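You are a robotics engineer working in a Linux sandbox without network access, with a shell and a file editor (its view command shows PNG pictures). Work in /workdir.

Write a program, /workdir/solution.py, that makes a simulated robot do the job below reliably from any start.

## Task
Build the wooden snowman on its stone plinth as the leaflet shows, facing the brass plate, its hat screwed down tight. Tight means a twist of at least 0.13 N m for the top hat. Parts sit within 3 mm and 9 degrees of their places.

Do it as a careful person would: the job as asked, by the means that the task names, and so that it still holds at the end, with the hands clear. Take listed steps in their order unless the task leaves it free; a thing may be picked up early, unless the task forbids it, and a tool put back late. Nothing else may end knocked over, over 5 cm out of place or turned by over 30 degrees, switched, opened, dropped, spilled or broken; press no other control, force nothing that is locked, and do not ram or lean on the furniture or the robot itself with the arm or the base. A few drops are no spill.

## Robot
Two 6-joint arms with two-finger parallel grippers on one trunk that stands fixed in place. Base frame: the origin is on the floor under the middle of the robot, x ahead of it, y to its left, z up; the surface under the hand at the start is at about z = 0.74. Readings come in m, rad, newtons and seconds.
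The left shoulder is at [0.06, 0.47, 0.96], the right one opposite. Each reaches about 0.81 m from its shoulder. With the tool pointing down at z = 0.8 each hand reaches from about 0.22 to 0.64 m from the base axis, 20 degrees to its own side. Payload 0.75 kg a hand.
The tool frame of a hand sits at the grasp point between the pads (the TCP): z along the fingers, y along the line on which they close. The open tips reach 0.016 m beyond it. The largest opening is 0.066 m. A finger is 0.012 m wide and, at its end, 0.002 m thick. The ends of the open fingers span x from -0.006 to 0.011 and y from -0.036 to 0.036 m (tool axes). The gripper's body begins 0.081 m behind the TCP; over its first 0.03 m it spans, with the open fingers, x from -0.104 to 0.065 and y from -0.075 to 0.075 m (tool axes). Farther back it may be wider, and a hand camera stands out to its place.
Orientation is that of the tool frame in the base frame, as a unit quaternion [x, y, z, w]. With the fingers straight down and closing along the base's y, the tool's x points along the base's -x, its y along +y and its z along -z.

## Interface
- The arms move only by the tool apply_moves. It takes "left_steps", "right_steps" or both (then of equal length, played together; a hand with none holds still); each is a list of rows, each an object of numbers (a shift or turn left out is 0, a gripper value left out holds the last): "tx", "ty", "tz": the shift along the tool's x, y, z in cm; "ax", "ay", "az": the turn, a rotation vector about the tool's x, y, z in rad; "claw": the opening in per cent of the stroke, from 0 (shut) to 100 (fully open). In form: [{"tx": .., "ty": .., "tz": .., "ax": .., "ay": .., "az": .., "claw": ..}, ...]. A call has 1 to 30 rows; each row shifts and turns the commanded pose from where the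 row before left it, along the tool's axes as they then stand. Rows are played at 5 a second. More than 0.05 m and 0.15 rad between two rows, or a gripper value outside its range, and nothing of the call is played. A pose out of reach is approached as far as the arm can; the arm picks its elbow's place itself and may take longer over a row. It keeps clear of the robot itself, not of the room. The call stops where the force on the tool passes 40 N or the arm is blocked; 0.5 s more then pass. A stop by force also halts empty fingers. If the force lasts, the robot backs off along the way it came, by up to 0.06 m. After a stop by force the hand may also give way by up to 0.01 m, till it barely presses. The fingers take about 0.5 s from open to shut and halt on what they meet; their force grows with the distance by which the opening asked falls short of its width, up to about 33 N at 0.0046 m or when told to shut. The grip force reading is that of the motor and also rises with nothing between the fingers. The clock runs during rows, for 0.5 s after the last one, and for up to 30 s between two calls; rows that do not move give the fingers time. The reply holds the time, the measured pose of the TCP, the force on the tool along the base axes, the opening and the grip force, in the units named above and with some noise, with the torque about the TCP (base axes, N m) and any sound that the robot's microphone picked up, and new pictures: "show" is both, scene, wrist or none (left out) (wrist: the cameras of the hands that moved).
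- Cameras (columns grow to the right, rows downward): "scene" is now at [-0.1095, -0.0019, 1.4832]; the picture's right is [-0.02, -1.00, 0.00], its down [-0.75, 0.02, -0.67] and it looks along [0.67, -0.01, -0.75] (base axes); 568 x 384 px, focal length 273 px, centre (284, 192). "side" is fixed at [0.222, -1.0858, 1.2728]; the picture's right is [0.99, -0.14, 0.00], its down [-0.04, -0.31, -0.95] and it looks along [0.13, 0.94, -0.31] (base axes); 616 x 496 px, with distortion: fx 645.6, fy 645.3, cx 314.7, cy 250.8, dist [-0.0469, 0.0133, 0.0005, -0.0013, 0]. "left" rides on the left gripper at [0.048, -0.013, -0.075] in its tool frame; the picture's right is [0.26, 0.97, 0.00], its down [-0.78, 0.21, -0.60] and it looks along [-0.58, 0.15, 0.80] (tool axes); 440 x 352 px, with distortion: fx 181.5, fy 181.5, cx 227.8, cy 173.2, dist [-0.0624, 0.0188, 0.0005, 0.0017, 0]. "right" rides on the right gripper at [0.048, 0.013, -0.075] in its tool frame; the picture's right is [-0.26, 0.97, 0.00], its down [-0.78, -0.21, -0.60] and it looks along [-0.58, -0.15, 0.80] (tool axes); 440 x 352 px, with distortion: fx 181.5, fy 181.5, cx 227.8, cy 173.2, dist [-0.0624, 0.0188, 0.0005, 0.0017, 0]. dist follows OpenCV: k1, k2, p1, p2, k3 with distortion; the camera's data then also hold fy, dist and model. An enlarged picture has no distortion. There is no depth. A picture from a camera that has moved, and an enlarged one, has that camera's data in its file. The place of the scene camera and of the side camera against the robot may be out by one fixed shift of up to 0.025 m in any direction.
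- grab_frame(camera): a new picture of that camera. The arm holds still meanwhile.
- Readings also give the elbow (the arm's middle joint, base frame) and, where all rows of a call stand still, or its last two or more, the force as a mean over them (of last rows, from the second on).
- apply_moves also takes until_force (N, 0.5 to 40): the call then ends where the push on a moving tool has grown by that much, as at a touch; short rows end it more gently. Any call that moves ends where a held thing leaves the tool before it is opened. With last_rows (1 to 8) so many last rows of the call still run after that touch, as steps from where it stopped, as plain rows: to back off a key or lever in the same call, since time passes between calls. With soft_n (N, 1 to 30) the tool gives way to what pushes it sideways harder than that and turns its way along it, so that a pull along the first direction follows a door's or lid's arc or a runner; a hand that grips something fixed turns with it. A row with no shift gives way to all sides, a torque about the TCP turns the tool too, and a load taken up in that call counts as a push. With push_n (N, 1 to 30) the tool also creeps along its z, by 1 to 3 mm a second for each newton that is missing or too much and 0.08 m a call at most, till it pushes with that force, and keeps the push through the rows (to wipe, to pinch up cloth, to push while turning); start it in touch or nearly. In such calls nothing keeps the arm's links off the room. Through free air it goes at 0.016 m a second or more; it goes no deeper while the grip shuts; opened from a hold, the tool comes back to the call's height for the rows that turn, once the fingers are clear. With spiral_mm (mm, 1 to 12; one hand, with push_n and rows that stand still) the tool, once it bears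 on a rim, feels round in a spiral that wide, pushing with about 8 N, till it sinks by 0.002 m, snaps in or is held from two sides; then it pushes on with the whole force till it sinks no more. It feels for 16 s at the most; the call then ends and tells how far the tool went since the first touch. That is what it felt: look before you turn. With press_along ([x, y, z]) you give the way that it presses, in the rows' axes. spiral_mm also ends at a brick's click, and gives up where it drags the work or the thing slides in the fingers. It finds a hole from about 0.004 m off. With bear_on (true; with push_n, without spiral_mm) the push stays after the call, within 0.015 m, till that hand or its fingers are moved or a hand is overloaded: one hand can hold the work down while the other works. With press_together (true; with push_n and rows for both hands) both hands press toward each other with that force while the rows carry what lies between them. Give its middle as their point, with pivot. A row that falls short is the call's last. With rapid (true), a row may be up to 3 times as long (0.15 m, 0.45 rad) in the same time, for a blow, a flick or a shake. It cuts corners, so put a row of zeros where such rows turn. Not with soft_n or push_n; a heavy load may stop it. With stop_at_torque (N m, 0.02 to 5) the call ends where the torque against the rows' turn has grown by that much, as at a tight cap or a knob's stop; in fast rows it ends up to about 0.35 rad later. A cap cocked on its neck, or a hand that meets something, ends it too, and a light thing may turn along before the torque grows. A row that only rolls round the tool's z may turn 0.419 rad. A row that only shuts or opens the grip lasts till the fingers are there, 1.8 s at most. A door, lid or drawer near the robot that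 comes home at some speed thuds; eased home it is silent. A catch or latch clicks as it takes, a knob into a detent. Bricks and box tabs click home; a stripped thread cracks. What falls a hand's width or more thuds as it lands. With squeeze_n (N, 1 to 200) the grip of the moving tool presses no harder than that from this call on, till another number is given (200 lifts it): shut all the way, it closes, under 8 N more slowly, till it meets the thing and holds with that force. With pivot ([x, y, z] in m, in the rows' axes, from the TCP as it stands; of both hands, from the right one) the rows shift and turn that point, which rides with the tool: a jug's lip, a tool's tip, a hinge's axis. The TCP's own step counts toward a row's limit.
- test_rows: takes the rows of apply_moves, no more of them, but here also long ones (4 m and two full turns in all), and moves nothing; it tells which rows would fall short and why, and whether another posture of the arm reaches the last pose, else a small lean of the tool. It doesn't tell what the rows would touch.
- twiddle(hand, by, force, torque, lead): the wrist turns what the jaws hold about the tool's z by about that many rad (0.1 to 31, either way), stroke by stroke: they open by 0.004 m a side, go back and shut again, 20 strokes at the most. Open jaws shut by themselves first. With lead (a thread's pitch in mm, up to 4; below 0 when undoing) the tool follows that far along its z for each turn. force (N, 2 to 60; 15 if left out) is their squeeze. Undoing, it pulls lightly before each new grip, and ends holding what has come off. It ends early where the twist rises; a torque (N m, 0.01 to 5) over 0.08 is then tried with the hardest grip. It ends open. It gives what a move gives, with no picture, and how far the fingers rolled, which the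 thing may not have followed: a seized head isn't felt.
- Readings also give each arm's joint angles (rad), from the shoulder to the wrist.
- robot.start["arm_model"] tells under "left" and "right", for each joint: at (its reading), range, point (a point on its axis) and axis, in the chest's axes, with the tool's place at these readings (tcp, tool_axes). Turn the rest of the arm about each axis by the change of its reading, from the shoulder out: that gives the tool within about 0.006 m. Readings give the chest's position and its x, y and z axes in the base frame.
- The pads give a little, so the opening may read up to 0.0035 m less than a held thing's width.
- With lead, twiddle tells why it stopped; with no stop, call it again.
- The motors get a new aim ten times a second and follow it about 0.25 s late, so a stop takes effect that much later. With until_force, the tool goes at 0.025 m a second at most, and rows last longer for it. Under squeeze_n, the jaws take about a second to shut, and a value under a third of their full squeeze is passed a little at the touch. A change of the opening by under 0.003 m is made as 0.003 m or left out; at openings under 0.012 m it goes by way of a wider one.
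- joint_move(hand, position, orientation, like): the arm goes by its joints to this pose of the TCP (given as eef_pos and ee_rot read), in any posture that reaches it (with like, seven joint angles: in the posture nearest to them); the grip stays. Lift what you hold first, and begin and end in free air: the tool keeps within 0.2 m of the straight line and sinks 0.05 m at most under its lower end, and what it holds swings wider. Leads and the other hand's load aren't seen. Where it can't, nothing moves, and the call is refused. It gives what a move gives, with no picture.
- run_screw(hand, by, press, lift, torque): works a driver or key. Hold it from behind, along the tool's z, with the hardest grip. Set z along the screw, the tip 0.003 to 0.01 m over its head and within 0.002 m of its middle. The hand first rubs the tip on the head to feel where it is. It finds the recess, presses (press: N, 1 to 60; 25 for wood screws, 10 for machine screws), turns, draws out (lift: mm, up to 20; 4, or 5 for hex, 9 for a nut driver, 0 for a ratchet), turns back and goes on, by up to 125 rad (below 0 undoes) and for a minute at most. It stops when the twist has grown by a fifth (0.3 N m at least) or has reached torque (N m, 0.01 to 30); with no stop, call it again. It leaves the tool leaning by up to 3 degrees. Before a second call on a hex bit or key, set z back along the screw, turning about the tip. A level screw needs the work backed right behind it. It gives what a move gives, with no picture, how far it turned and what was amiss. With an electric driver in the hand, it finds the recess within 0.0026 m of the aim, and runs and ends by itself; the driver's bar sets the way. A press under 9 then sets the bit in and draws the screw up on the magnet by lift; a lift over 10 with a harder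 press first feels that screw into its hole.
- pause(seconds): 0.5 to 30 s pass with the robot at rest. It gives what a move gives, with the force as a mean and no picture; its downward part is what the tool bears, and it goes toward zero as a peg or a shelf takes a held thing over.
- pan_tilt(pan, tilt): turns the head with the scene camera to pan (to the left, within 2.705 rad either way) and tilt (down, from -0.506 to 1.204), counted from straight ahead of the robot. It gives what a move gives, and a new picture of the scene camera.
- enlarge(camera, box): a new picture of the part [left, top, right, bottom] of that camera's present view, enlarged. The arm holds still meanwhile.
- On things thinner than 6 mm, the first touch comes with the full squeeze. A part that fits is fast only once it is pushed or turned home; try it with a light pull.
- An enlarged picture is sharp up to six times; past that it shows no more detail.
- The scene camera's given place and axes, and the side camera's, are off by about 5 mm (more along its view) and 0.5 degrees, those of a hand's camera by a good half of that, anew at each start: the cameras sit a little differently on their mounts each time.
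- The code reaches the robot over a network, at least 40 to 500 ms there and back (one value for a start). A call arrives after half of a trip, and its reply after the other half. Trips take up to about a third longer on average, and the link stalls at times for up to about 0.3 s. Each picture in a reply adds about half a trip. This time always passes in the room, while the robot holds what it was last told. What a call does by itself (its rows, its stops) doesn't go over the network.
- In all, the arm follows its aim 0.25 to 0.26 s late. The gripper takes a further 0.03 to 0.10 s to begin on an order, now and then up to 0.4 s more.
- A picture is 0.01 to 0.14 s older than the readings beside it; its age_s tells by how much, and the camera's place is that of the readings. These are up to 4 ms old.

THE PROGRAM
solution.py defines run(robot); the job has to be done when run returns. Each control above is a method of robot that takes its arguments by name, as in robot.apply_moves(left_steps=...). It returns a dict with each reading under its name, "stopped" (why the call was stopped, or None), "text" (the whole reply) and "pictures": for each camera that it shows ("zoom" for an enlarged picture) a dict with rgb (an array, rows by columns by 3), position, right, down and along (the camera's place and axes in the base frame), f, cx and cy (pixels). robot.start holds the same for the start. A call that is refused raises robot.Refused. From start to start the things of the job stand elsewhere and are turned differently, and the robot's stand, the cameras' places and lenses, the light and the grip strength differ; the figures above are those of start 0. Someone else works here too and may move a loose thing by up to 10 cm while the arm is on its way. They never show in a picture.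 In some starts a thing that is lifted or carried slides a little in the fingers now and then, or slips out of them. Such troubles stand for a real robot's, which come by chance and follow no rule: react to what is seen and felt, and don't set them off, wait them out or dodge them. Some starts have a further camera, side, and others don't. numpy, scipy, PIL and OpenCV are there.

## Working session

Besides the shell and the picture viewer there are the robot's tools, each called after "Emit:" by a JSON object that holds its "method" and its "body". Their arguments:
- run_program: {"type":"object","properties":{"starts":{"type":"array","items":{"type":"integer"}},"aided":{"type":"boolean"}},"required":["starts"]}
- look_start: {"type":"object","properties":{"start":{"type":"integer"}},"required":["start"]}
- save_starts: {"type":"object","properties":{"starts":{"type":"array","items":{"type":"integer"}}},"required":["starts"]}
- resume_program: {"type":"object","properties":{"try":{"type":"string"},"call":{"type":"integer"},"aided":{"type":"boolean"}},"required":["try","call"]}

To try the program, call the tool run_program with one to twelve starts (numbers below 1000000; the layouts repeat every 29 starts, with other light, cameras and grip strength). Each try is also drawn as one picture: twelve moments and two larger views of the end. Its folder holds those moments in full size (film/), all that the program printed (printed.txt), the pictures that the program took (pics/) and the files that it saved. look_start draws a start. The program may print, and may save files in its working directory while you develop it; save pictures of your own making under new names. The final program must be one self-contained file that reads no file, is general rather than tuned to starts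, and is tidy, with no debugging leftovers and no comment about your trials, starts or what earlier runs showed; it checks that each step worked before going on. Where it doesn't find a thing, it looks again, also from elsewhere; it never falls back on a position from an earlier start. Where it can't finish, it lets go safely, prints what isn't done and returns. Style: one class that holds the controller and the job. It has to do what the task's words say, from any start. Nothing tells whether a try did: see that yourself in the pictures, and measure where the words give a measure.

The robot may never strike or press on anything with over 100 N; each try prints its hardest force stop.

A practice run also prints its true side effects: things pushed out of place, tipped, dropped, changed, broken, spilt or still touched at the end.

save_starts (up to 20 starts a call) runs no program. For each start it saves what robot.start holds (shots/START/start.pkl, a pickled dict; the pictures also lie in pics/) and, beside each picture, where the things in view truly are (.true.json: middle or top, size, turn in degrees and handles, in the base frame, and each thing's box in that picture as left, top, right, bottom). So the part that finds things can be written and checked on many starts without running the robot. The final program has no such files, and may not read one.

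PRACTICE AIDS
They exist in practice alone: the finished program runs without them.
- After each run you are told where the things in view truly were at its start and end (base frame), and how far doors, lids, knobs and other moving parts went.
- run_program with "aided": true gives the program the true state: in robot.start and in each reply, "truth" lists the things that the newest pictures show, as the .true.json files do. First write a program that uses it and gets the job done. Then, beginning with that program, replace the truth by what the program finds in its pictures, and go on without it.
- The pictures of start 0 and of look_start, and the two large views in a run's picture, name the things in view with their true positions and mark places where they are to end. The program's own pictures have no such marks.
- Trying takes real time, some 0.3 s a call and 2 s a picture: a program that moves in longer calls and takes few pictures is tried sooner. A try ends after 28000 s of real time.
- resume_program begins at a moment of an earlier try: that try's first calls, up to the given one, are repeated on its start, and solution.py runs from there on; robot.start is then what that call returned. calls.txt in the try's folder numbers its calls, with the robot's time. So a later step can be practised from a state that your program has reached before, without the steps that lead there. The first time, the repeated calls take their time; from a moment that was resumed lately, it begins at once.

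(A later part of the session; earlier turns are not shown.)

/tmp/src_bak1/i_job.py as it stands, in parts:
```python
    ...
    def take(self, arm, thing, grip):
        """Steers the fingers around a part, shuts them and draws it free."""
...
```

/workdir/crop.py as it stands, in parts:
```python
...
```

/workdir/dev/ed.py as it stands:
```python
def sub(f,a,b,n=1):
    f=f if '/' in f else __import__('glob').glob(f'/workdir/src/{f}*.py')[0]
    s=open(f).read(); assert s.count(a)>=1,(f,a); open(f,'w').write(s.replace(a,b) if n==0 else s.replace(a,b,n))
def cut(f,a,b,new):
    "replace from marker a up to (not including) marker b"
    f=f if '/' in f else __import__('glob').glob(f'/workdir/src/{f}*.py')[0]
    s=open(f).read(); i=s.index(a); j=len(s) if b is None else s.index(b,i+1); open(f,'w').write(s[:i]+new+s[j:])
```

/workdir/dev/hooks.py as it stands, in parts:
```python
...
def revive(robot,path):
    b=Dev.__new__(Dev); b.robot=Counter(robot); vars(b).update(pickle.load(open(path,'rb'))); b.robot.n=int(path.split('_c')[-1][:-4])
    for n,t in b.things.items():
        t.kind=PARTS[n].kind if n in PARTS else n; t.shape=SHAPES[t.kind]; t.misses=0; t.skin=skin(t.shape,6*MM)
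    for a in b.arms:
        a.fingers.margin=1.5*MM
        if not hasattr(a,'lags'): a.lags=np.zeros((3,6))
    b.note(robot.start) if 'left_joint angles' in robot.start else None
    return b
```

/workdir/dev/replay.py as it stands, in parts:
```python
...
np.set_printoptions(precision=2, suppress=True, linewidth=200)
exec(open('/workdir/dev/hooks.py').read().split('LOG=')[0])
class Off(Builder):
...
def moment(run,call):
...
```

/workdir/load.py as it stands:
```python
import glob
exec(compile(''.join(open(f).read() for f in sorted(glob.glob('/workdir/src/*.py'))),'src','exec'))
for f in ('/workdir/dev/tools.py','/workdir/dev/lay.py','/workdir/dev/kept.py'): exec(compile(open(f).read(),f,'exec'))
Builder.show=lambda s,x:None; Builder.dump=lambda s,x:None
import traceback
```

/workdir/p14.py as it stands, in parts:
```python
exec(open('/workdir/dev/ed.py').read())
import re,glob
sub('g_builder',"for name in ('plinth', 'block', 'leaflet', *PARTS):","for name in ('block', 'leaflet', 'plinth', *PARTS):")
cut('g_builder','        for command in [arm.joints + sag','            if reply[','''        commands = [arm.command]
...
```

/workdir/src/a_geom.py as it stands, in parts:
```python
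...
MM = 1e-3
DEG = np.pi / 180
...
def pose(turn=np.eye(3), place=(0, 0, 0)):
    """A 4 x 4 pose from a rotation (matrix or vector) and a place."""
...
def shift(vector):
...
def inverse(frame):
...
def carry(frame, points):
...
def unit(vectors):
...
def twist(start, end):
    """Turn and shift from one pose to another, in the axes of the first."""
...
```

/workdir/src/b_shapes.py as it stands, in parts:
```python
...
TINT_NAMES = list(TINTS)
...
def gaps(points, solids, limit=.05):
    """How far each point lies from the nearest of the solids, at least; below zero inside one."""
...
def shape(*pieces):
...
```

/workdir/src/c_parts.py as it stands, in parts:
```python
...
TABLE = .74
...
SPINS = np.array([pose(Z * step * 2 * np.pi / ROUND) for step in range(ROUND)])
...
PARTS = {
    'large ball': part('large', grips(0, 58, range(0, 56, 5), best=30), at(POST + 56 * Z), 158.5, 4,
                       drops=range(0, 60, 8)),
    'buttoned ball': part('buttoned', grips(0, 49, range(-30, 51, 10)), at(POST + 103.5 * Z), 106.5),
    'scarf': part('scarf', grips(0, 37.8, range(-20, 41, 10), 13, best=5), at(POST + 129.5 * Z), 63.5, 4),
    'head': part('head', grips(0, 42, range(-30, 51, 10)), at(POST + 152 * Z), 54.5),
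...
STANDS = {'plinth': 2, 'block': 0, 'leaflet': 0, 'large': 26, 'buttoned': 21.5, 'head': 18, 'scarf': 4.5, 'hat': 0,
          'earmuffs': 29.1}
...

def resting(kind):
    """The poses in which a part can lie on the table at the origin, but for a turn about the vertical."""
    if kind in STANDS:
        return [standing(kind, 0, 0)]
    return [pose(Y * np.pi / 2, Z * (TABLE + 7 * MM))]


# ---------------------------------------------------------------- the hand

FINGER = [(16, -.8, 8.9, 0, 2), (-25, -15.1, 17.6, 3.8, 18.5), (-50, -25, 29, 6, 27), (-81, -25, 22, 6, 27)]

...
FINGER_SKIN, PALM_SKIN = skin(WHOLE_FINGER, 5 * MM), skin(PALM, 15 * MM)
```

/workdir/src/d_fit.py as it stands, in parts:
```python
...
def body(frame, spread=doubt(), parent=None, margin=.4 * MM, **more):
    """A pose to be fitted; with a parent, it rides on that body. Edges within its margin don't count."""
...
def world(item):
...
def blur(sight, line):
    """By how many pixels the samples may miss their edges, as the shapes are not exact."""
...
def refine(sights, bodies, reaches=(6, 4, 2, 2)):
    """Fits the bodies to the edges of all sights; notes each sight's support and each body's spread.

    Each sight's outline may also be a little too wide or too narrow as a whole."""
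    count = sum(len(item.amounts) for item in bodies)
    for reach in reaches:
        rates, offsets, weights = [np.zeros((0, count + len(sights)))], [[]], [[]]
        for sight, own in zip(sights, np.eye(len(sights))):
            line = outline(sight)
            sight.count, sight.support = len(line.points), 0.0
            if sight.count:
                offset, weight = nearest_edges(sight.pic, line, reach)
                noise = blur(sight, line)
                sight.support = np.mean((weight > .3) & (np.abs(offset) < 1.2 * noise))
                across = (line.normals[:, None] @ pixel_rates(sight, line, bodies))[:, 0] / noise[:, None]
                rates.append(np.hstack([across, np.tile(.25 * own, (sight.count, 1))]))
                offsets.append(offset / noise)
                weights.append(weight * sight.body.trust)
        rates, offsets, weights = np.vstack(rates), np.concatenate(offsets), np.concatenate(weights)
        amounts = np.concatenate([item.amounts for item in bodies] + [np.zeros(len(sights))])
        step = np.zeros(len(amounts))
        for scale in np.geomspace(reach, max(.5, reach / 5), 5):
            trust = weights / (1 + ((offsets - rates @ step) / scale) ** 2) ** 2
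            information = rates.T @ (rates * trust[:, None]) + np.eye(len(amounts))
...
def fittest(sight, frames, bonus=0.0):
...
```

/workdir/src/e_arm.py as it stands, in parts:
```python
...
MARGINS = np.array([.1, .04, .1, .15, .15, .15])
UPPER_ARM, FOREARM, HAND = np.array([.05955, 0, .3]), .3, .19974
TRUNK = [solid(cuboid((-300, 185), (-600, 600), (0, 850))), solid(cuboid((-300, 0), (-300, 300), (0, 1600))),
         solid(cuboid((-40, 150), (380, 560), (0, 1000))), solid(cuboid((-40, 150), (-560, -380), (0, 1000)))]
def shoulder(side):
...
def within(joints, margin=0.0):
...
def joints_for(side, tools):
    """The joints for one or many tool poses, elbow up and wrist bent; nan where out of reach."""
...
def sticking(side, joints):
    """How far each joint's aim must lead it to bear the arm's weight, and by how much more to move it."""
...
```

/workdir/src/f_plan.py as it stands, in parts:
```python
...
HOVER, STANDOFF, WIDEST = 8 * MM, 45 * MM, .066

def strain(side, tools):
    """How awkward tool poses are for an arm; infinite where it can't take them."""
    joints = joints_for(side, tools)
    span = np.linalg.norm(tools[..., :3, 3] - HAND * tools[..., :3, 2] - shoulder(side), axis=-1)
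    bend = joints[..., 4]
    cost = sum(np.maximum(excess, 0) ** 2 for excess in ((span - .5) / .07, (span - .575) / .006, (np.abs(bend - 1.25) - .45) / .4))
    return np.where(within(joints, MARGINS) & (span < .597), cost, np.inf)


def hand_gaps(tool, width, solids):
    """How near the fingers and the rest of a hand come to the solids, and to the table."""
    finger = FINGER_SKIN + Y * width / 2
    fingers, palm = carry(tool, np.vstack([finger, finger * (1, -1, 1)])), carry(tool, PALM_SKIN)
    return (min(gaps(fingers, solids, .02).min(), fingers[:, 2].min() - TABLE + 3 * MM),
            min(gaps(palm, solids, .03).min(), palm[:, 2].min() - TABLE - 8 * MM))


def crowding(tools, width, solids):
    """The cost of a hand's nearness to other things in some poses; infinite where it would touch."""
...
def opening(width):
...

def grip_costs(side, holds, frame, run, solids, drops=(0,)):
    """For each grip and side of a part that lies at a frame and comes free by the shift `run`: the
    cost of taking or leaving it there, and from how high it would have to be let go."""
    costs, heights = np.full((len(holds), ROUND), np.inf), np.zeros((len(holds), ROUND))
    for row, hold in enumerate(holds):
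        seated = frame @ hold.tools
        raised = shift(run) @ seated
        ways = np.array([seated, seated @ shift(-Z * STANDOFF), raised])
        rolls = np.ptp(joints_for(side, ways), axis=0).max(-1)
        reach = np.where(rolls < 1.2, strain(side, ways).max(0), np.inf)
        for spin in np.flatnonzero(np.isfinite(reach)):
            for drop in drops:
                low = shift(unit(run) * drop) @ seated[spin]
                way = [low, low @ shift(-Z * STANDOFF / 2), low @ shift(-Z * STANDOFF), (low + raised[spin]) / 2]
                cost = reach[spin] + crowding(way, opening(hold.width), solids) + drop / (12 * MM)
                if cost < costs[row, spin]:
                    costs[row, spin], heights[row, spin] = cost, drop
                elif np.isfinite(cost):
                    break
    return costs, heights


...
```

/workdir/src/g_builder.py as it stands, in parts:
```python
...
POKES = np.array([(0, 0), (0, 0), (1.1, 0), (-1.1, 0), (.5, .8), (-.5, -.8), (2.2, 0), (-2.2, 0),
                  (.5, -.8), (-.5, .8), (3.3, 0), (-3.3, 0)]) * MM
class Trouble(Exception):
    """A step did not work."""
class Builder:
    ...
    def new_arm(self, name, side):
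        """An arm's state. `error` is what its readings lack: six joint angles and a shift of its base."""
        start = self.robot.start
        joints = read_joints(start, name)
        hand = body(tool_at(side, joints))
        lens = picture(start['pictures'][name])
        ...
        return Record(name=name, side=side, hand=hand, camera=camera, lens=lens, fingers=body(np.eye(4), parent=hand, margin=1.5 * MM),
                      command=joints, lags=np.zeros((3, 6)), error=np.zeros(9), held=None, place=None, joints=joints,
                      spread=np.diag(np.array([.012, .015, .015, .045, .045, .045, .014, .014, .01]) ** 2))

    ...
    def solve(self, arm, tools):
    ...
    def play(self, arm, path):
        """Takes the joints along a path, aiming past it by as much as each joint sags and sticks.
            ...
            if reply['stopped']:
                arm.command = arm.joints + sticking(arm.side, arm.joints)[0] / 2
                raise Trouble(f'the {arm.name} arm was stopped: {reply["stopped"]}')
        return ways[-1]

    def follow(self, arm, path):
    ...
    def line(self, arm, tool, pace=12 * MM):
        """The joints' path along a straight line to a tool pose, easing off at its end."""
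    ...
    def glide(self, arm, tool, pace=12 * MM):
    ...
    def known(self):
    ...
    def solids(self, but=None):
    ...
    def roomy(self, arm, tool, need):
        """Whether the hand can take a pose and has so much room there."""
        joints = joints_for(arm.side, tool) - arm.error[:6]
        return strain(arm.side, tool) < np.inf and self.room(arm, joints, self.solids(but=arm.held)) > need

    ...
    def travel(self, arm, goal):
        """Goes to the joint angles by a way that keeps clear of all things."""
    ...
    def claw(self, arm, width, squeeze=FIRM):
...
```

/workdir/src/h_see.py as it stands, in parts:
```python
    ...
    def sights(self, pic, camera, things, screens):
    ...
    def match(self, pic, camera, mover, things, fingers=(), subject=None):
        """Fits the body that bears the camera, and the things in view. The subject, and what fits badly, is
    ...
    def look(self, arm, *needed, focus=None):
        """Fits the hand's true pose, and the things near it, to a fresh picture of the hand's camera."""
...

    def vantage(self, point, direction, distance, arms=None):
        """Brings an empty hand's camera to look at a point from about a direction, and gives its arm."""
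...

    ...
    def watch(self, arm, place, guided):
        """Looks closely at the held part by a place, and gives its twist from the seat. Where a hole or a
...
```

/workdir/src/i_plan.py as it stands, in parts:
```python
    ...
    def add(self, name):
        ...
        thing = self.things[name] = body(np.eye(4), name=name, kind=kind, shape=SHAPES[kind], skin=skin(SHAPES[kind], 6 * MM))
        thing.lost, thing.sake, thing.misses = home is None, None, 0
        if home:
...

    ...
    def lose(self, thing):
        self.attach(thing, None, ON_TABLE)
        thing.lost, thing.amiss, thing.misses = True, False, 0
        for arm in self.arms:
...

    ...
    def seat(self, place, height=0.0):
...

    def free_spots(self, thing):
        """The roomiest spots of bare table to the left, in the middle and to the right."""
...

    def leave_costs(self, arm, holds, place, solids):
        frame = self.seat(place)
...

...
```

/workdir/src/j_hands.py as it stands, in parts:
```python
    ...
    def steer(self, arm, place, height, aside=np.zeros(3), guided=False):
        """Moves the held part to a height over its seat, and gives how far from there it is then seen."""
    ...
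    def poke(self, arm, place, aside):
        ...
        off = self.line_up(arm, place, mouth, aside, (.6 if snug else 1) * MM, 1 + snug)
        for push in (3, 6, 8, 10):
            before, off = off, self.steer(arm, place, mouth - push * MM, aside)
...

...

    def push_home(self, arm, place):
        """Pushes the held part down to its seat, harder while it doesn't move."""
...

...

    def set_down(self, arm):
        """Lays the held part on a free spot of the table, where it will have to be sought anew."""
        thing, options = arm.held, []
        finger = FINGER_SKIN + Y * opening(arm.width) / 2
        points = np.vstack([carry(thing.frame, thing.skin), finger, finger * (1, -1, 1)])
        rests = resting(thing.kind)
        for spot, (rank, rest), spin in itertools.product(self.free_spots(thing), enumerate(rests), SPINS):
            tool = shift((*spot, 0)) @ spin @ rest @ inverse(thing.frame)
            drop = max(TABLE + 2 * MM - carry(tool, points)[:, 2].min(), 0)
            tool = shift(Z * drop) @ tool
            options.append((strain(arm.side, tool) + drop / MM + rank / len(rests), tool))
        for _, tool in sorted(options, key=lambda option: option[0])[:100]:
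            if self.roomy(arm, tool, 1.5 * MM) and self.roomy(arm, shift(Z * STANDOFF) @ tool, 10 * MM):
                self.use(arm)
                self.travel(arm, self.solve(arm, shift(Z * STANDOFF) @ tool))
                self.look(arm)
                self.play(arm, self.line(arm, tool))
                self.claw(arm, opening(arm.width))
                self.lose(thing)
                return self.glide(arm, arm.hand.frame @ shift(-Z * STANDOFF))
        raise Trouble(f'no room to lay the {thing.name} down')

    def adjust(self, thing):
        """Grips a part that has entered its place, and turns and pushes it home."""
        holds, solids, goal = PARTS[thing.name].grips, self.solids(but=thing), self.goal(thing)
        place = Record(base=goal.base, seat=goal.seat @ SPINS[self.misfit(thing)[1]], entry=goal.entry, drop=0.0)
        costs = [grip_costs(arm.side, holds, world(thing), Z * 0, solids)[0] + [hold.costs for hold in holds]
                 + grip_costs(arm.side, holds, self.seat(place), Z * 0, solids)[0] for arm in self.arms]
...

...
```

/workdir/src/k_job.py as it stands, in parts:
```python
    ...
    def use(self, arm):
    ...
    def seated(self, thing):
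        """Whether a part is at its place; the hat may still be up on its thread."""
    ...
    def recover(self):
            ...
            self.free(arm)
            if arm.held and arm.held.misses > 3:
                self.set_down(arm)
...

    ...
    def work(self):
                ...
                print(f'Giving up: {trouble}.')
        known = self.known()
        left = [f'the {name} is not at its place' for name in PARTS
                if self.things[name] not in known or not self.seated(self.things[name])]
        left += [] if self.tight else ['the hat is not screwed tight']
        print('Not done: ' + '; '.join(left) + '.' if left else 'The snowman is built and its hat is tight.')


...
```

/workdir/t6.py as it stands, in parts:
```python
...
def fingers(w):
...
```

View /workdir/m.png

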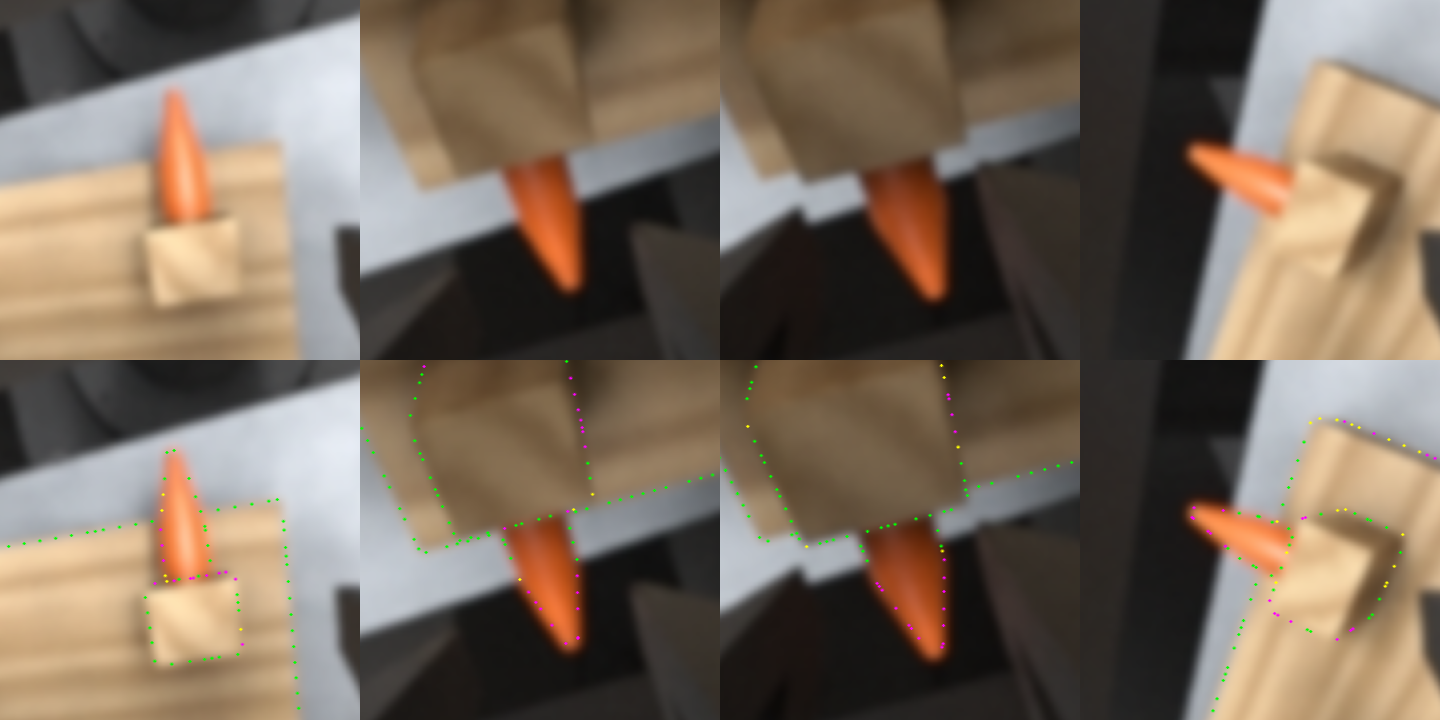

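```bash
cd /workdir; grep -v "joints off" runs/038_start43/log.txt | awk '/===== broom/{f=1} f' | grep -v '^$' | cut -c1-170 | grep -v "^seek" | head -64
```

```text
===== broom c 774 t 
  [269 c778] block:143/0.92 plinth:127/0.76 largeb:26/1.00 button:12/0.92 leftar:20/0.85 tree:22/0.59 broom:22/0.50 [ 0.03  0.01  0.06 -0.47 -0.32  0.32]
inspect broom [-0.01  0.02  0.41 -0.36 -0.26  0.01] 3.976054080045164
PLAN broom 0.6245373001616176 left 40.000000000000014 0.013000000000000001
      refind scarf 3.9 4.2 [-0.34 -0.46 -0.22 -0.11  0.12] True
  [270 c784] block:96/0.96 plinth:83/0.82 largeb:36/0.97 button:29/0.72 scarf:14/0.64 righta:22/0.68 broom:86/0.92 [-0.01  0.15 -0.11 -0.22 -1.38 -0.98]
approach [-0.09 -0.09 -0.25 -0.52  2.71 -0.95]
  [271 c786] block:92/0.99 plinth:95/0.76 largeb:27/0.96 button:13/0.62 broom:111/0.95 [-0.21  0.2   0.14  1.18 -1.5   1.  ]
  [272 c788] block:90/0.99 plinth:96/0.78 broom:127/0.94 [-0.02 -0.01 -0.04 -0.58 -0.01 -0.2 ]
take off 1 [ 0.36 -0.14  0.16] [-0.41 -0.79 -0.45]
width 0.0136 0.013000000000000001
  [273 c791] block:96/1.00 plinth:100/0.74 broom:126/0.88 [ 0.01  0.02  0.02  0.28 -0.04  0.13]
draw 0.004 [ 0.14 -0.3   0.13 -0.04  0.    3.37] [ 0.   -0.   -0.04 -0.08  0.01 -0.  ]
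  [274 c793] block:93/1.00 plinth:106/0.77 broom:127/0.92 [-0.    0.    0.02 -0.1  -0.03  0.03]
draw 0.007365189713823602 [ 0.36  0.01  0.02  0.03 -0.01  9.58] [ 0.   -0.   -0.02  0.11  0.2  -0.01]
  [275 c795] block:88/1.00 plinth:100/0.78 broom:129/0.91 [ 0.02  0.   -0.02  0.05  0.02  0.01]
draw 0.013584248225868897 [ 0.25  0.06 -0.07 -0.    0.   13.63] [ 0.   -0.   -0.07 -0.02  0.2  -0.01]
      refind broom 139.0 139.2 [ 0.32 -0.04  0.1   0.66 -0.03] False
  [276 c798] block:92/1.00 plinth:65/0.69 broom:169/0.89 [-0.   -0.01 -0.01 -0.17  0.01 -0.09]
in hand [ 0.78 -0.14 -0.08  0.05  0.1   0.31] 0.013
PLACE 0 0 0.16666666666666666
  [277 c801] block:77/0.97 plinth:59/0.92 largeb:42/0.95 button:63/0.94 scarf:19/0.42 nose:10/0.90 leftar:33/0.85 righta:11/0.91 tree:51/0.94 broom:116/0.85 [-0.01 -0.   
  [278 c803] block:81/1.00 plinth:88/0.88 largeb:47/1.00 button:54/0.87 tree:73/0.74 broom:115/0.89 [-0.1   0.93 -0.15  1.17  0.07 -0.1 ]
  [279 c805] block:81/0.99 plinth:101/0.82 largeb:55/0.98 button:42/0.93 tree:41/0.61 broom:128/0.88 [-0.06  0.06 -0.09  0.12  0.32 -0.47]
steer 22.0 [-0.02  0.02  0.02 -0.11 -0.02 21.74] [0. 0.] -177.5
  [280 c807] block:79/0.97 plinth:90/0.79 largeb:52/1.00 button:41/0.88 tree:36/0.64 broom:130/0.87 [ 0.02  0.   -0.01  0.3  -0.01  0.06]
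steer 21.0 [-0.13 -0.16 -0.02  0.47 -0.23 19.61] [0. 0.] -177.5
  [281 c809] block:80/1.00 plinth:97/0.80 largeb:52/1.00 button:44/0.91 tree:36/0.69 broom:125/0.89 [-0.02 -0.01  0.01 -0.11  0.07 -0.07]
steer 15.0 [ 0.29 -0.02  0.04 -0.32  1.05 18.49] [0. 0.] -177.5
      refind block -5.3 48.4 [ 0.    0.    9.66 -7.42  0.  ] False
      refind plinth -10.5 11.6 [ 0.    0.   -0.44  8.88  0.  ] False
      refind broom 102.0 107.1 [ 1.14 -0.25  0.48  2.15 -0.06] False
  [282 c811] block:78/0.81 plinth:91/0.48 largeb:50/0.26 button:34/0.29 tree:52/0.08 broom:123/0.93 [ 0.    0.   -0.01  0.1  -0.14 -0.12]
      refind block -5.6 48.9 [ 0.    0.   10.31 -7.83  0.  ] False
      refind plinth -8.8 11.0 [ 0.    0.   -1.05  8.75  0.  ] True
      refind broom 102.0 107.1 [ 1.14 -0.25  0.48  2.15 -0.06] False
  [283 c811] block:78/0.81 plinth:86/0.56 broom:123/0.93 [ 0.    0.   -0.01  0.1  -0.14 -0.12]
steer 12.0 [ 1.38 -0.39 -0.    1.85 -5.08 17.87] [0. 0.] -177.4
MEND [-0.17]
      refind plinth 4.3 46.9 [ 0.    0.    0.99 -6.12  0.  ] False
      refind large ball 20.8 33.1 [-0.02  0.01 -0.67 -0.66  0.09] True
      refind buttoned ball 22.0 36.9 [-0.19 -0.02  0.26 -0.17  0.05] False
      refind tree -8.8 7.4 [ 0.18 -1.47 -0.34  0.02 -0.02] False
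  [284 c813] block:99/0.43 plinth:105/0.79 largeb:61/0.87 button:57/0.82 tree:32/0.47 broom:128/0.93 [-0.01  0.02 -0.    0.08 -0.01  0.02]
  [285 c815] block:79/0.57 plinth:101/0.83 largeb:57/1.00 button:45/0.96 tree:38/0.63 broom:127/0.89 [ 0.01 -0.11 -0.03 -0.59 -0.05 -0.14]
steer 22.0 [-0.07 -0.08 -0.13  0.3  -0.57 22.66] [-0.02 -0.16] -177.3
  [286 c817] block:76/0.55 plinth:105/0.79 largeb:56/0.98 button:49/0.92 tree:36/0.58 broom:127/0.89 [ 0.02 -0.06 -0.03 -0.03 -0.06  0.09]
steer 21.0 [ 0.03  0.12 -0.03 -0.55 -0.2  21.91] [-0.02 -0.16] -177.4
  [287 c819] block:79/0.57 plinth:101/0.79 largeb:56/0.95 button:48/0.96 tree:36/0.58 broom:128/0.81 [-0.   -0.04 -0.03  0.   -0.02  0.19]
steer 15.0 [ 0.31  0.05  0.4  -1.57  1.58 19.28] [-0.02 -0.16] -177.4
  [288 c821] block:81/0.67 plinth:103/0.79 largeb:58/1.00 button:41/0.93 tree:34/0.65 broom:128/0.80 [-0.02 -0.04 -0.01 -0.1   0.09  0.07]
steer 12.0 [ 0.8   0.03  0.66 -1.69  3.24 19.08] [-0.02 -0.16] -177.4
MEND [-0.17 -0.95]
  [289 c823] block:85/0.66 plinth:103/0.84 largeb:52/0.98 button:50/0.96 tree:34/0.65 broom:115/0.85 [ 0.02 -0.01 -0.   -0.03 -0.24  0.29]
  [290 c825] block:81/0.85 plinth:106/0.78 largeb:55/0.98 button:51/0.96 tree:43/0.53 broom:127/0.90 [-0.01 -0.03  0.   -0.04  0.15 -0.08]
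steer 22.0 [ 0.31 -0.14  0.19  0.04  1.41 23.15] [-0.23 -1.64] -177.4
  [291 c827] block:75/0.96 plinth:104/0.76 largeb:56/1.00 button:44/0.91 tree:43/0.56 broom:129/0.88 [ 0.01 -0.01  0.    0.09 -0.12  0.09]
steer 21.0 [-0.11 -0.17 -0.06  0.39 -0.33 19.67] [-0.23 -1.64] -177.3
      refind broom 100.0 100.5 [-0.34  0.09 -0.12 -0.47  0.05] True
  [292 c829] block:78/0.96 plinth:99/0.72 largeb:52/0.96 button:43/0.88 tree:38/0.61 broom:130/0.88 [ 0.02 -0.01  0.02 -0.03 -0.07  0.13]
steer 15.0 [-0.38 -0.12  0.1  -0.02 -0.24 18.97] [-0.23 -1.64] -177.3
MEND [-0.17 -0.95 -0.87]
  [293 c831] block:80/1.00 plinth:101/0.76 largeb:50/0.96 button:48/0.96 tree:40/0.60 broom:126/0.92 [-0.01 -0.03  0.01 -0.17  0.08  0.08]
  [294 c833] block:81/0.99 plinth:102/0.82 largeb:56/0.96 button:42/0.93 tree:40/0.60 broom:127/0.90 [ 0.01 -0.02  0.01 -0.05 -0.04 -0.01]
```

```bash
cd /workdir; PT="(0,0,0)" R=28 python3 crop.py 038_start43 broom 788 807 809 827 | grep -v refind; cp m.png m2.png;  python3 mont.py 2 720 runs/038_start43/ov/{272,281}.jpg; python3 -c "
import cv2,numpy as np
a=cv2.imread('m.png');b=cv2.imread('m2.png');b=cv2.resize(b,(a.shape[1],b.shape[0]*a.shape[1]//b.shape[1]));cv2.imwrite('m.png',np.vstack([a,b]))"
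```

```text
(no output)
```

View /workdir/m.png

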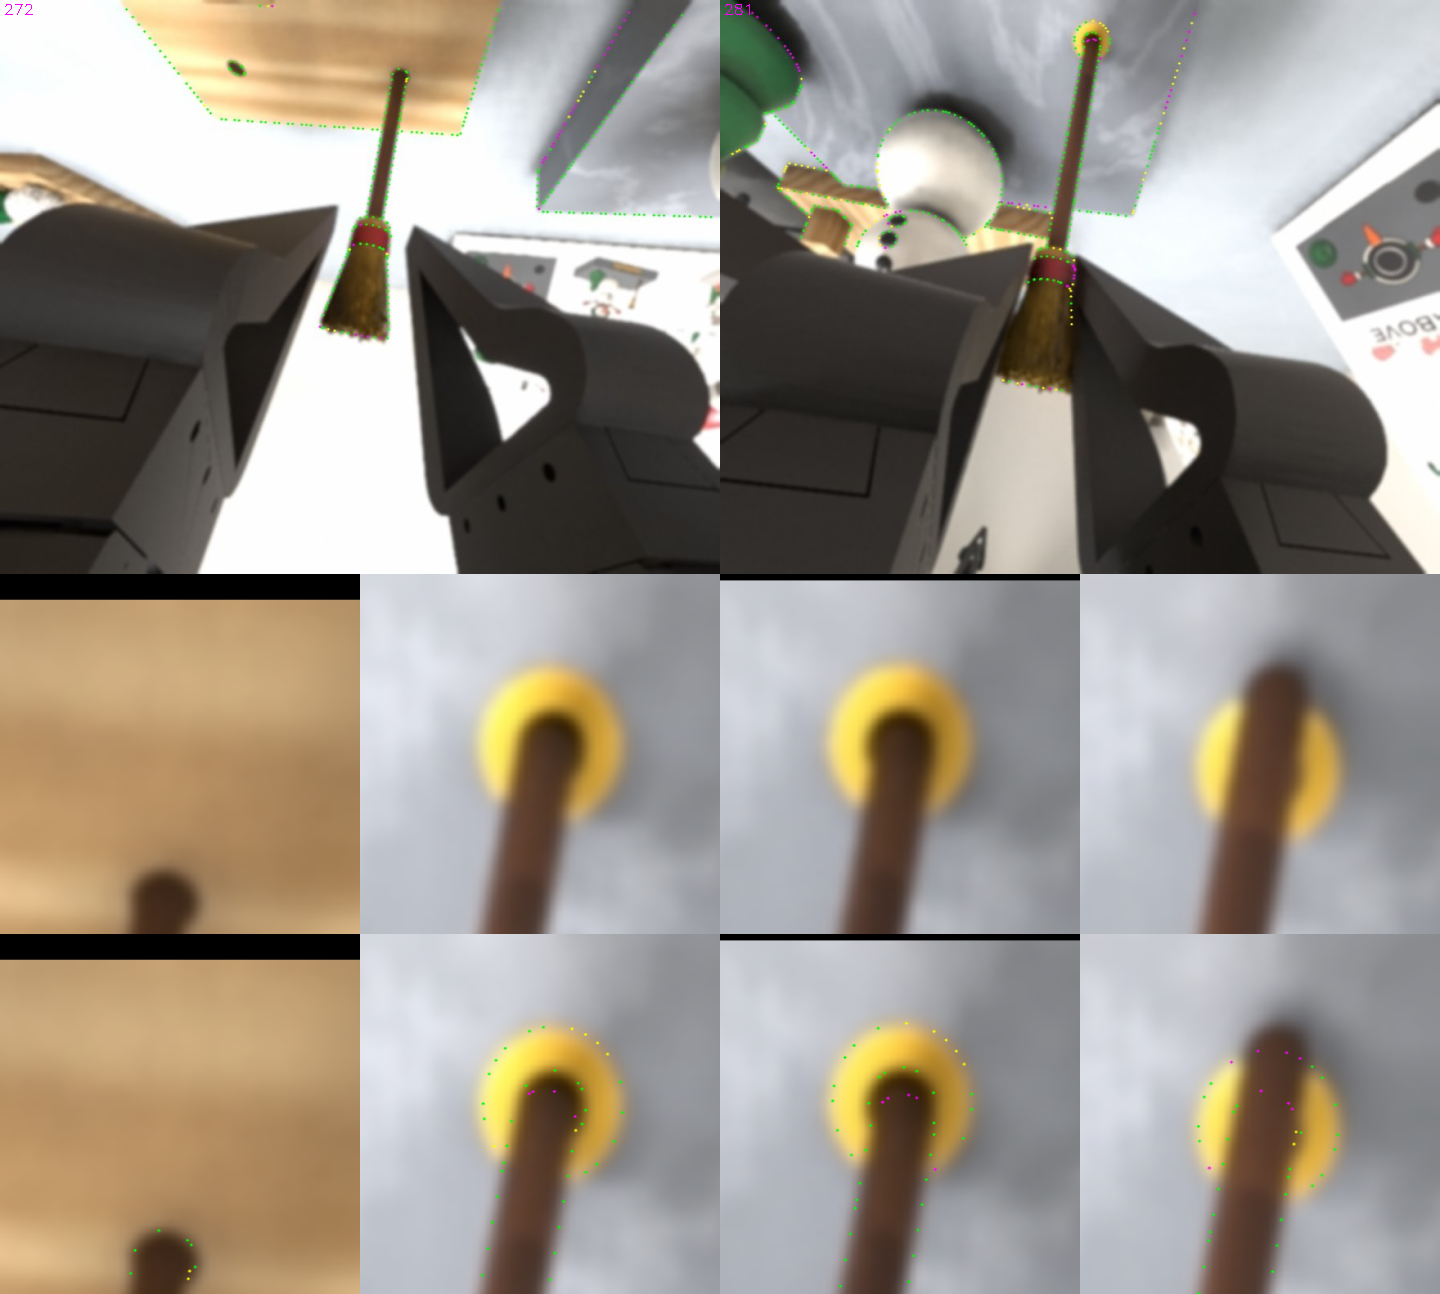

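```bash
cd /workdir; grep -e PLAN -e PLACE runs/038_start30/log.txt | head -6;  grep -h REPLY runs/038_start30/log.txt runs/038_start40/log.txt runs/036_start36/log.txt | sed -e 's/.*left_eef_pos/pos/' -e 's/left_ee_rot[^|]*| //' -e 's/left_wrist_torque[^|]*| //' -e 's/left_grip_w.*left_joint/ joint/' -e 's/| left_elbow.*//' | cut -c1-170; sed -n '/===== scarf/,/afresh/p' runs/038_start30/log.txt | tail -8 | cut -c1-170
```

```text
PLAN large ball 4.4352852325785905 right 30.000000000000004 0.058
PLACE 0 18 4.381048256893009
PLAN buttoned ball 1.0234776129831173 right 30.000000000000004 0.049
PLACE 0 0 0.3635728947115396
PLAN scarf 6.262536289349934 left 40.000000000000014 0.0378
PLACE 0 18 3.54804147024105
pos: [0.4139, -0.1334, 0.9717] | left_force: [-12.8, 26.6, -7.6] |  joint angles: [1.08, 0.915, 0.0, 0.564, -0.169, 0.977, 0.091] 
pos: [0.4114, -0.1303, 0.9567] | left_force: [-1.7, 4.3, -0.6] | left_mean force: [18.01, -35.01, 2.59] |  joint angles: [1.079, 0.869, 0.0, 0.702, -0.171, 0.878, 0.105] 
pos: [0.4122, -0.1303, 0.9579] | left_force: [-8.2, 15.0, -5.3] | left_mean force: [18.45, -34.85, 2.88] |  joint angles: [1.077, 0.883, 0.0, 0.668, -0.164, 0.908, 0.103]
pos: [0.4128, -0.1308, 0.9605] | left_force: [-0.8, 2.5, -1.6] |  joint angles: [1.077, 0.878, 0.0, 0.67, -0.169, 0.901, 0.106] 
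pos: [0.413, -0.131, 0.9635] | left_force: [-7.6, 14.1, -4.8] |  joint angles: [1.077, 0.89, 0.0, 0.635, -0.164, 0.93, 0.101] 
pos: [0.413, -0.1301, 0.9663] | left_force: [3.9, -7.1, 3.5] |  joint angles: [1.077, 0.874, 0.0, 0.661, -0.166, 0.913, 0.099] 
pos: [0.4116, -0.1299, 0.9567] | left_force: [-1.4, 4.5, -1.7] | left_mean force: [17.58, -35.16, 3.61] |  joint angles: [1.077, 0.88, 0.0, 0.677, -0.166, 0.904, 0.101] 
pos: [0.4117, -0.129, 0.958] | left_force: [-10.7, 20.9, -5.5] | left_mean force: [19.67, -34.55, 2.52] |  joint angles: [1.077, 0.857, 0.0, 0.723, -0.175, 0.864, 0.113] 
pos: [0.4412, 0.0411, 0.9679] | left_force: [-19.8, 25.8, -9.8] |  joint angles: [0.899, 0.822, 0.0, 0.602, -0.155, 1.637, 0.737] 
pos: [0.4436, 0.042, 0.9797] | left_force: [13.2, -15.5, 7.7] |  joint angles: [0.894, 0.829, 0.0, 0.548, -0.154, 1.672, 0.728] 
pos: [0.4449, 0.0492, 0.9869] | left_force: [-22.7, 26.9, -11.1] |  joint angles: [0.883, 0.796, 0.0, 0.588, -0.152, 1.662, 0.714] 
pos: [0.4391, 0.0405, 0.9736] | left_force: [-13.7, 17.3, -7.0] |  joint angles: [0.902, 0.815, 0.0, 0.595, -0.155, 1.646, 0.738] 
pos: [0.4496, 0.0548, 0.9942] | left_force: [-21.1, 24.6, -9.6] |  joint angles: [0.867, 0.787, 0.0, 0.576, -0.145, 1.672, 0.703] 
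pos: [0.6061, 0.0157, 0.9105] | left_force: [-16.0, 13.6, -1.0] |  joint angles: [0.681, 0.969, 0.0, 0.667, 0.07, 0.798, -0.197] 
pos: [0.4257, 0.0709, 0.9418] | left_force: [-10.9, 10.4, -4.5] |  joint angles: [0.834, 0.757, 0.0, 0.799, -0.014, 1.625, 0.693] 
pos: [0.4532, 0.0926, 0.9421] | left_force: [6.1, -3.6, 5.0] |  joint angles: [0.754, 0.723, 0.0, 0.859, 0.031, 1.552, -0.829] 
pos: [0.4691, 0.11, 0.9377] | left_force: [4.6, -1.9, 2.1] | left_mean force: [5.65, 7.19, 8.75] |  joint angles: [0.717, 0.709, 0.0, 0.899, 0.009, 1.51, -0.892] 
pos: [0.49, 0.1307, 1.0085] | left_force: [-19.1, 15.4, -7.4] |  joint angles: [0.726, 0.735, 0.0, 0.627, -0.164, 1.737, 0.998] 
  [48 c133] plinth:35/0.86 scarf:132/0.90 [ 0.   -0.    0.01  0.01 -0.04 -0.07]
in hand [-0.06  0.18 -0.   -0.27 -0.91  0.86] 0.0363
PLACE 0 18 3.54804147024105
   joints off [  7  16 -22  -5   8   5] rows 26 lags [[2, 6, -1, 1, -2, 1], [1, 0, -1, 1, -3, -6]]
      refind scarf 50.0 52.3 [ 0.26 -0.43 -0.46 -0.31 -0.18] False
  [49 c135] block:104/0.97 plinth:59/0.95 button:11/1.00 scarf:57/0.98 leftar:30/0.83 righta:40/0.88 earmuf:33/0.82 tree:15/0.60 broom:40/0.95 [-0.11 -0.07  0.07 -0.86  0
  REPLY 136 apply_moves time: 247.2 | left_eef_pos: [0.4139, -0.1334, 0.9717] | left_ee_rot: [0.464, 0.816, -0.117, 0.325] | left_force: [-12.8, 26.6, -7.6] | left_wrist_
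Starting afresh: the left arm was stopped: stopped in row 6 (left hand): the force on the tool passed its limit at 40 N (the readings are from after the stop); the comman
```

```bash
cd /workdir; cp -r src src_p14; grep -n "strain(\|grip_costs(" src/*.py t2[68].py | cut -c1-60; cat > p15.py <<'EOF'
exec(open('/workdir/dev/ed.py').read())
import glob
# reach
cut('f_plan','def strain(side, tools):','def hand_gaps','''def wrist_span(side, tools):
    return np.linalg.norm(tools[..., :3, 3] - HAND * tools[..., :3, 2] - shoulder(side), axis=-1)


def strain(arm, tools):
    """How awkward tool poses are for an arm; infinite where it can't take them.
    Near its full reach, the joints' friction reads as a great force and stops it."""
    joints, span = joints_for(arm.side, tools), wrist_span(arm.side, tools)
    excesses = (span - .5) / .07, (span - arm.reach + .027) / .005, (np.abs(joints[..., 4] - 1.25) - .45) / .4
    return np.where(within(joints, MARGINS) & (span < arm.reach), sum(np.maximum(excess, 0) ** 2 for excess in excesses), np.inf)


''')
sub('f_plan','def grip_costs(side,','def grip_costs(arm,')
sub('f_plan','joints_for(side, ways)','joints_for(arm.side, ways)')
sub('f_plan','strain(side, ways)','strain(arm, ways)')
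for f in glob.glob('/workdir/src/[g-k]*.py'):
    s=open(f).read(); open(f,'w').write(s.replace('strain(arm.side,','strain(arm,').replace('grip_costs(arm.side,','grip_costs(arm,'))
sub('g_builder','held=None, place=None, joints=joints,','held=None, place=None, joints=joints, reach=.595,')
sub('g_builder','''                arm.command = arm.joints + sticking(arm.side, arm.joints)[0] / 2
''','''                arm.command = arm.joints + sticking(arm.side, arm.joints)[0] / 2
                if wrist_span(arm.side, arm.hand.frame) > .572:
                    arm.reach -= 7 * MM
''')
sub('g_builder','''        joints = joints_for(arm.side, tool) - arm.error[:6]
''','''        joints = joints_for(arm.side, shift(-arm.error[6:]) @ tool) - arm.error[:6]
''')
# chroma edges
sub('d_fit','''                noise = blur(sight, line)
                sight.support = np.mean((weight > .3) & (np.abs(offset) < 1.2 * noise))
''','''                noise, bleeds = blur(sight, line), np.isin(np.take(TINT_NAMES, line.tints), ('red', 'green'))
                sight.support = np.mean((weight > .3) & (offset > -1.2 * noise) & (offset < 1.2 * noise + bleeds))
''')
sub('d_fit','np.tile(.25 * own, (sight.count, 1))','np.outer(.25 + .4 * bleeds, own)')
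sub('d_fit','''    Each sight's outline may also be a little too wide or too narrow as a whole."""''','''    Each outline may also be a little too wide or too narrow as a whole; most so where a strong colour bleeds."""''')
# tip
sub('h_see','''    def vantage(self''','''    def find_tip(self, arm):
        """Finds how far a held peg has swung in the fingers from where the last picture shows its tip. Tells whether it has."""
        thing = arm.held
        end = Record(edges=thing.shape.edges[thing.shape.edges[:, 2] < 9 * MM], solids=thing.shape.solids)
        screens = [other for other in self.known() if other is not thing] + [arm.fingers]
        sight = self.sights(arm.view, arm.camera, [body(thing.frame, parent=arm.hand, shape=end)], screens)[0]
        ways, lever = np.arange(-10, 10.1, .25), np.linalg.norm(thing.frame[:3, 3] - PINCH)
        frames = [shift(PINCH) @ pose(Y * np.clip(way * MM / lever, -.2, .2)) @ shift(-PINCH) @ thing.frame for way in ways]
        best = fittest(sight, frames, 1.5 * (ways == 0) - np.abs(ways) / 10)
        swung = np.linalg.norm((best - thing.frame)[:3, 3])
        print('TIP', round(twist(thing.frame, best)[1] / DEG, 1), round(swung / MM, 1))  #D
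        if swung > .7 * MM:
            thing.anchor = thing.frame = best
        return swung > 1.5 * MM

    def vantage(self''')
sub('c_parts','FINGER = [','PINCH = np.array([3, 0, 8]) * MM\nFINGER = [')
cut('j_hands','        for push in (3, 6, 8, 10):','    def push_home','''        lead = 2.8 * MM
        for _ in range(7):
            before, off = off, self.steer(arm, place, off[5] - lead, aside)
            if off[5] < max(mouth - 4.3 * MM, 2 * MM):
                return True
            if off[5] > before[5] - 1 * MM:
                if off[5] > mouth - 1.2 * MM or lead > 6 * MM:
                    break
                lead += 2.5 * MM
        return False

    def hover(self, arm, place):
        """Looks at the held part from well over its hole or post. Tells whether a peg has swung in the fingers."""
        self.watch(arm, place, False)
        return PARTS[arm.held.name].peg > 0 and self.find_tip(arm)

    def enter(self, arm, place):
        """Brings the held part to its hole or post and pokes, a little elsewhere each time, till it goes in.
        A peg that is stopped stands on the rim, which tells its tip's distance from the camera."""
        thing, item, mends = arm.held, PARTS[arm.held.name], []
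        for height in (place.entry + STANDOFF, place.entry + 12 * MM):
            tool = self.seat(place, height) @ inverse(thing.frame)
            if height < place.entry + STANDOFF or self.roomy(arm, tool, 15 * MM):
                self.travel(arm, self.solve(arm, tool))
                self.look(arm, thing)
        arm.place = place
        if not place.entry:
            return
        if item.peg:
            self.hover(arm, place)
        for poke in POKES[:12 if item.peg else 6 if item.snug else 3]:
            ray = unit(carry(inverse(self.seat(place, place.entry)), world(arm.camera)[:3, 3]))
            mend = np.clip(np.median(mends or [0]), -2.5 * MM, 2.5 * MM)
            if self.poke(arm, place, np.dot(poke - (mend, 0), [unit(ray * (1, 1, 0)), unit(np.cross(Z, ray))])):
                return
            stopped = inverse(self.seat(place)) @ arm.hand.frame
            rise = place.entry + 12 * MM - (stopped @ thing.frame)[2, 3]
            self.play(arm, self.line(arm, self.seat(place, rise) @ stopped))
            self.hover(arm, place)
            if item.peg and ray[2] > .4:
                mends.append((place.entry - .4 * MM - (stopped @ thing.frame)[2, 3]) * np.hypot(*ray[:2]) / ray[2])
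            print('MEND', np.divide(mends, MM))  #D
        thing.askew = not item.peg
        raise Trouble(f'the {thing.name} does not go in')

''')
cut('j_hands','    def set_down','    def adjust','''    def set_down(self, arm):
        """Puts the held part on a free spot of the table, upright if it can stand, where it is then sought anew."""
        thing, finger = arm.held, FINGER_SKIN + Y * arm.width / 2
        tools = (SPINS[:, None] @ [pose(Y * tilt * DEG) for tilt in range(120, 241, 5)]).reshape(-1, 4, 4)
        lowest = [(tools[:, 2, :3] @ points.T).min(1) - clearance * MM
                  for points, clearance in ((carry(thing.frame, thing.skin), 1), (finger, 3), (PALM_SKIN, 14))]
        tools[:, 2, 3] = TABLE - np.min(lowest, axis=0)
        slant = np.abs(np.arcsin((tools @ thing.frame)[:, 2, 2]) - np.pi / 2 * (thing.kind in STANDS))
        costs = slant / (3 * DEG) + (lowest[0] + tools[:, 2, 3] - TABLE) / MM
        spots, room = self.open_table(thing)
        tools = np.array([shift(spot * (1, 1, 0)) for spot in spots]).reshape(-1, 1, 4, 4) @ tools[costs < costs.min() + 4]
        costs = strain(arm, tools) + costs[costs < costs.min() + 4] - room[:, None] / (20 * MM)
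        for tool in tools.reshape(-1, 4, 4)[np.argsort(costs, axis=None)[:900:3]]:
            above, back = shift(Z * 25 * MM) @ tool, tool @ shift(-Z * STANDOFF)
            if crowding([tool, above, back], opening(arm.width), self.solids(but=thing)) < 1 and strain(arm, above) < np.inf:
                self.use(arm)
                self.travel(arm, self.solve(arm, above))
                self.look(arm)
                self.play(arm, self.line(arm, tool, 6 * MM))
                self.claw(arm, opening(arm.width))
                self.lose(thing)
                return self.glide(arm, back)
        raise Trouble(f'no room to put the {thing.name} down')

''')
cut('i_plan','    def free_spots','    def leave_costs','''    def open_table(self, thing):
        """The spots of bare table that have room for a part, and how much."""
        room = gaps(self.bare + Z * 15 * MM, self.solids(but=thing)[len(TRUNK):], .1)
        return self.bare[room > 45 * MM], room[room > 45 * MM]

    def free_spots(self, thing):
        """The roomiest spots of bare table to the left, in the middle and to the right."""
        spots, room = self.open_table(thing)
        return sorted({tuple(spots[np.argmax(room - .3 * np.linalg.norm(spots[:, :2] - middle, axis=1)), :2])
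                       for middle in ((.36, .22), (.3, 0), (.45, 0), (.36, -.22)) if len(spots)})

''')
cut('c_parts','\n\ndef resting','\n\n# ---------------------------------------------------------------- the hand','')
sub('i_plan',"thing.lost, thing.sake, thing.misses = home is None, None, 0","thing.lost, thing.askew, thing.sake, thing.misses = home is None, False, None, 0")
sub('i_plan',"thing.lost, thing.amiss, thing.misses = True, False, 0","thing.lost, thing.amiss, thing.askew, thing.misses = True, False, False, 0")
sub('k_job',"if arm.held and arm.held.misses > 3:","if arm.held and (arm.held.askew or arm.held.misses > 3):")
cut('k_job',"        known = self.known()","        left += []",'''        known = [thing.name for thing in self.known()]
        left = [f'the {name} is not at its place' for name in PARTS if name not in known or not self.seated(self.things[name])]
''')
sub('/workdir/dev/hooks.py',"t.misses=0;","t.misses=0; t.askew=False;")
sub('/workdir/dev/hooks.py',"        a.fingers.margin=1.5*MM","        a.fingers.margin=1.5*MM; a.reach=getattr(a,'reach',.595)")
EOF
python3 p15.py; grep -n "def skin" -A10 src/b_shapes.py; grep -n "TINT" src/b_shapes.py | head -5
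cat > t35.py <<'EOF'
# tip search on logged hover looks
exec(open('/workdir/load.py').read()); exec(open('/workdir/dev/replay.py').read())
import re,builtins
for run in sys.argv[1:]:
    L=open(f'/workdir/runs/{run}/log.txt').read().split('\n'); calls=[]
    for i,l in enumerate(L):
        if l.startswith('PLACE') or l.startswith('MEND'):
            c=[int(m.group(1)) for x in L[i:i+12] for m in [re.match(r'  \[\d+ c(\d+)\]',x)] if m]
            calls+=c[1:2] if l.startswith('PLACE') else c[:1]
    out=[]
    for c in calls[:26]:
        b,arm=moment(run,c)
        if not arm.held or not PARTS[arm.held.name].peg: continue
        for t in b.things.values(): t.misses=0
        def print(*a,**k):
            if a[0]=='TIP': out.append(f'{arm.held.name[:5]}@{c}:{a[1]}/{a[2]}')
        try: b.look(arm,arm.held); b.find_tip(arm)
        except Trouble as e: out.append('x')
    builtins.print(run,' '.join(out))
EOF
python3 t35.py 038_start43 038_start32 036_start36 036_start41
```

```text
src/f_plan.py:8:def strain(side, tools):
src/f_plan.py:40:def grip_costs(side, holds, frame, run, sol
src/f_plan.py:49:        reach = np.where(rolls < 1.2, strai
src/g_builder.py:129:        return strain(arm.side, tool) <
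src/h_see.py:87:            options += [(cost, arm, tool) fo
src/i_plan.py:92:        return grip_costs(arm.side, holds, 
src/i_plan.py:97:        return np.array([grip_costs(arm.sid
src/i_plan.py:183:            costs, joints = strain(arm.sid
src/j_hands.py:174:            options.append((strain(arm.si
src/j_hands.py:190:        costs = [grip_costs(arm.side, hol
src/j_hands.py:191:                 + grip_costs(arm.side, h
151:def skin(piece, spacing):
152-    """Points all over the surface of a piece's solids, about so far apart."""
153-    points = []
154-    for facet in np.vstack([s.facets for s in piece.solids]):
155-        count = 1 + int(np.ptp(facet, axis=0).max() * 1.5 / spacing)
156-        shares = np.array([(i, j, count - i - j) for i in range(count + 1) for j in range(count + 1 - i)])
157-        points.append(shares @ facet / count)
158-    points = np.vstack([s.facets.reshape(-1, 3) for s in piece.solids] + points)
159-    return points[np.unique(points // spacing, axis=0, return_index=True)[1]]
160-
161-
7:TINTS = {'any': (.33, .34, .33), 'dark': (-.33, -.34, -.33), 'pale': (.33, .34, .33),
9:TINT_NAMES = list(TINTS)
16:    return np.c_[points * MM, first, second, np.tile([kind, TINT_NAMES.index(tint)], (len(points), 1))]
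038_start43 x nose@413:0.0/0.5 nose@423:0.0/0.0 left @462:-0.0/1.0 right@511:0.0/0.0 right@559:0.0/0.0 tree@754:0.0/0.0 broom@803:0.0/0.0 broom@813:0.4/2.7 broom@823:0.0/0.0 broom@831:0.1/0.7 broom@841:0.0/0.0 broom@851:0.0/0.0 broom@861:0.0/0.0 broom@871:0.0/0.0 broom@881:0.0/0.0 broom@891:0.0/0.0 broom@909:0.1/0.7 broom@925:0.0/0.0
038_start32 nose@204:0.0/0.0 left @250:0.0/0.0 right@299:0.0/0.0 broom@485:0.0/0.0 tree@537:0.0/0.0
036_start36 nose@261:-3.9/2.0 left @307:0.0/0.0 left @323:0.3/0.2 left @333:0.0/0.0 left @351:0.0/0.0 right@403:0.0/0.0 right@462:0.0/0.0 broom@1116:0.0/0.0 tree@1173:1.3/2.5
036_start41 nose@200:0.0/0.0 left @248:-2.7/2.5 left @260:0.0/0.0 right@302:0.0/0.0 tree@514:0.0/0.0 tree@557:0.0/0.0 broom@606:0.0/0.0 broom@616:0.0/0.0 broom@632:0.0/0.0 broom@646:-0.0/0.7 broom@656:0.0/0.0 broom@670:0.0/0.0 broom@684:-0.0/1.5 broom@696:0.0/0.0 broom@706:-0.0/1.0 broom@718:0.0/0.0 broom@728:0.0/0.0 broom@740:0.0/0.0 broom@754:0.0/0.0 broom@769:0.0/0.0
```

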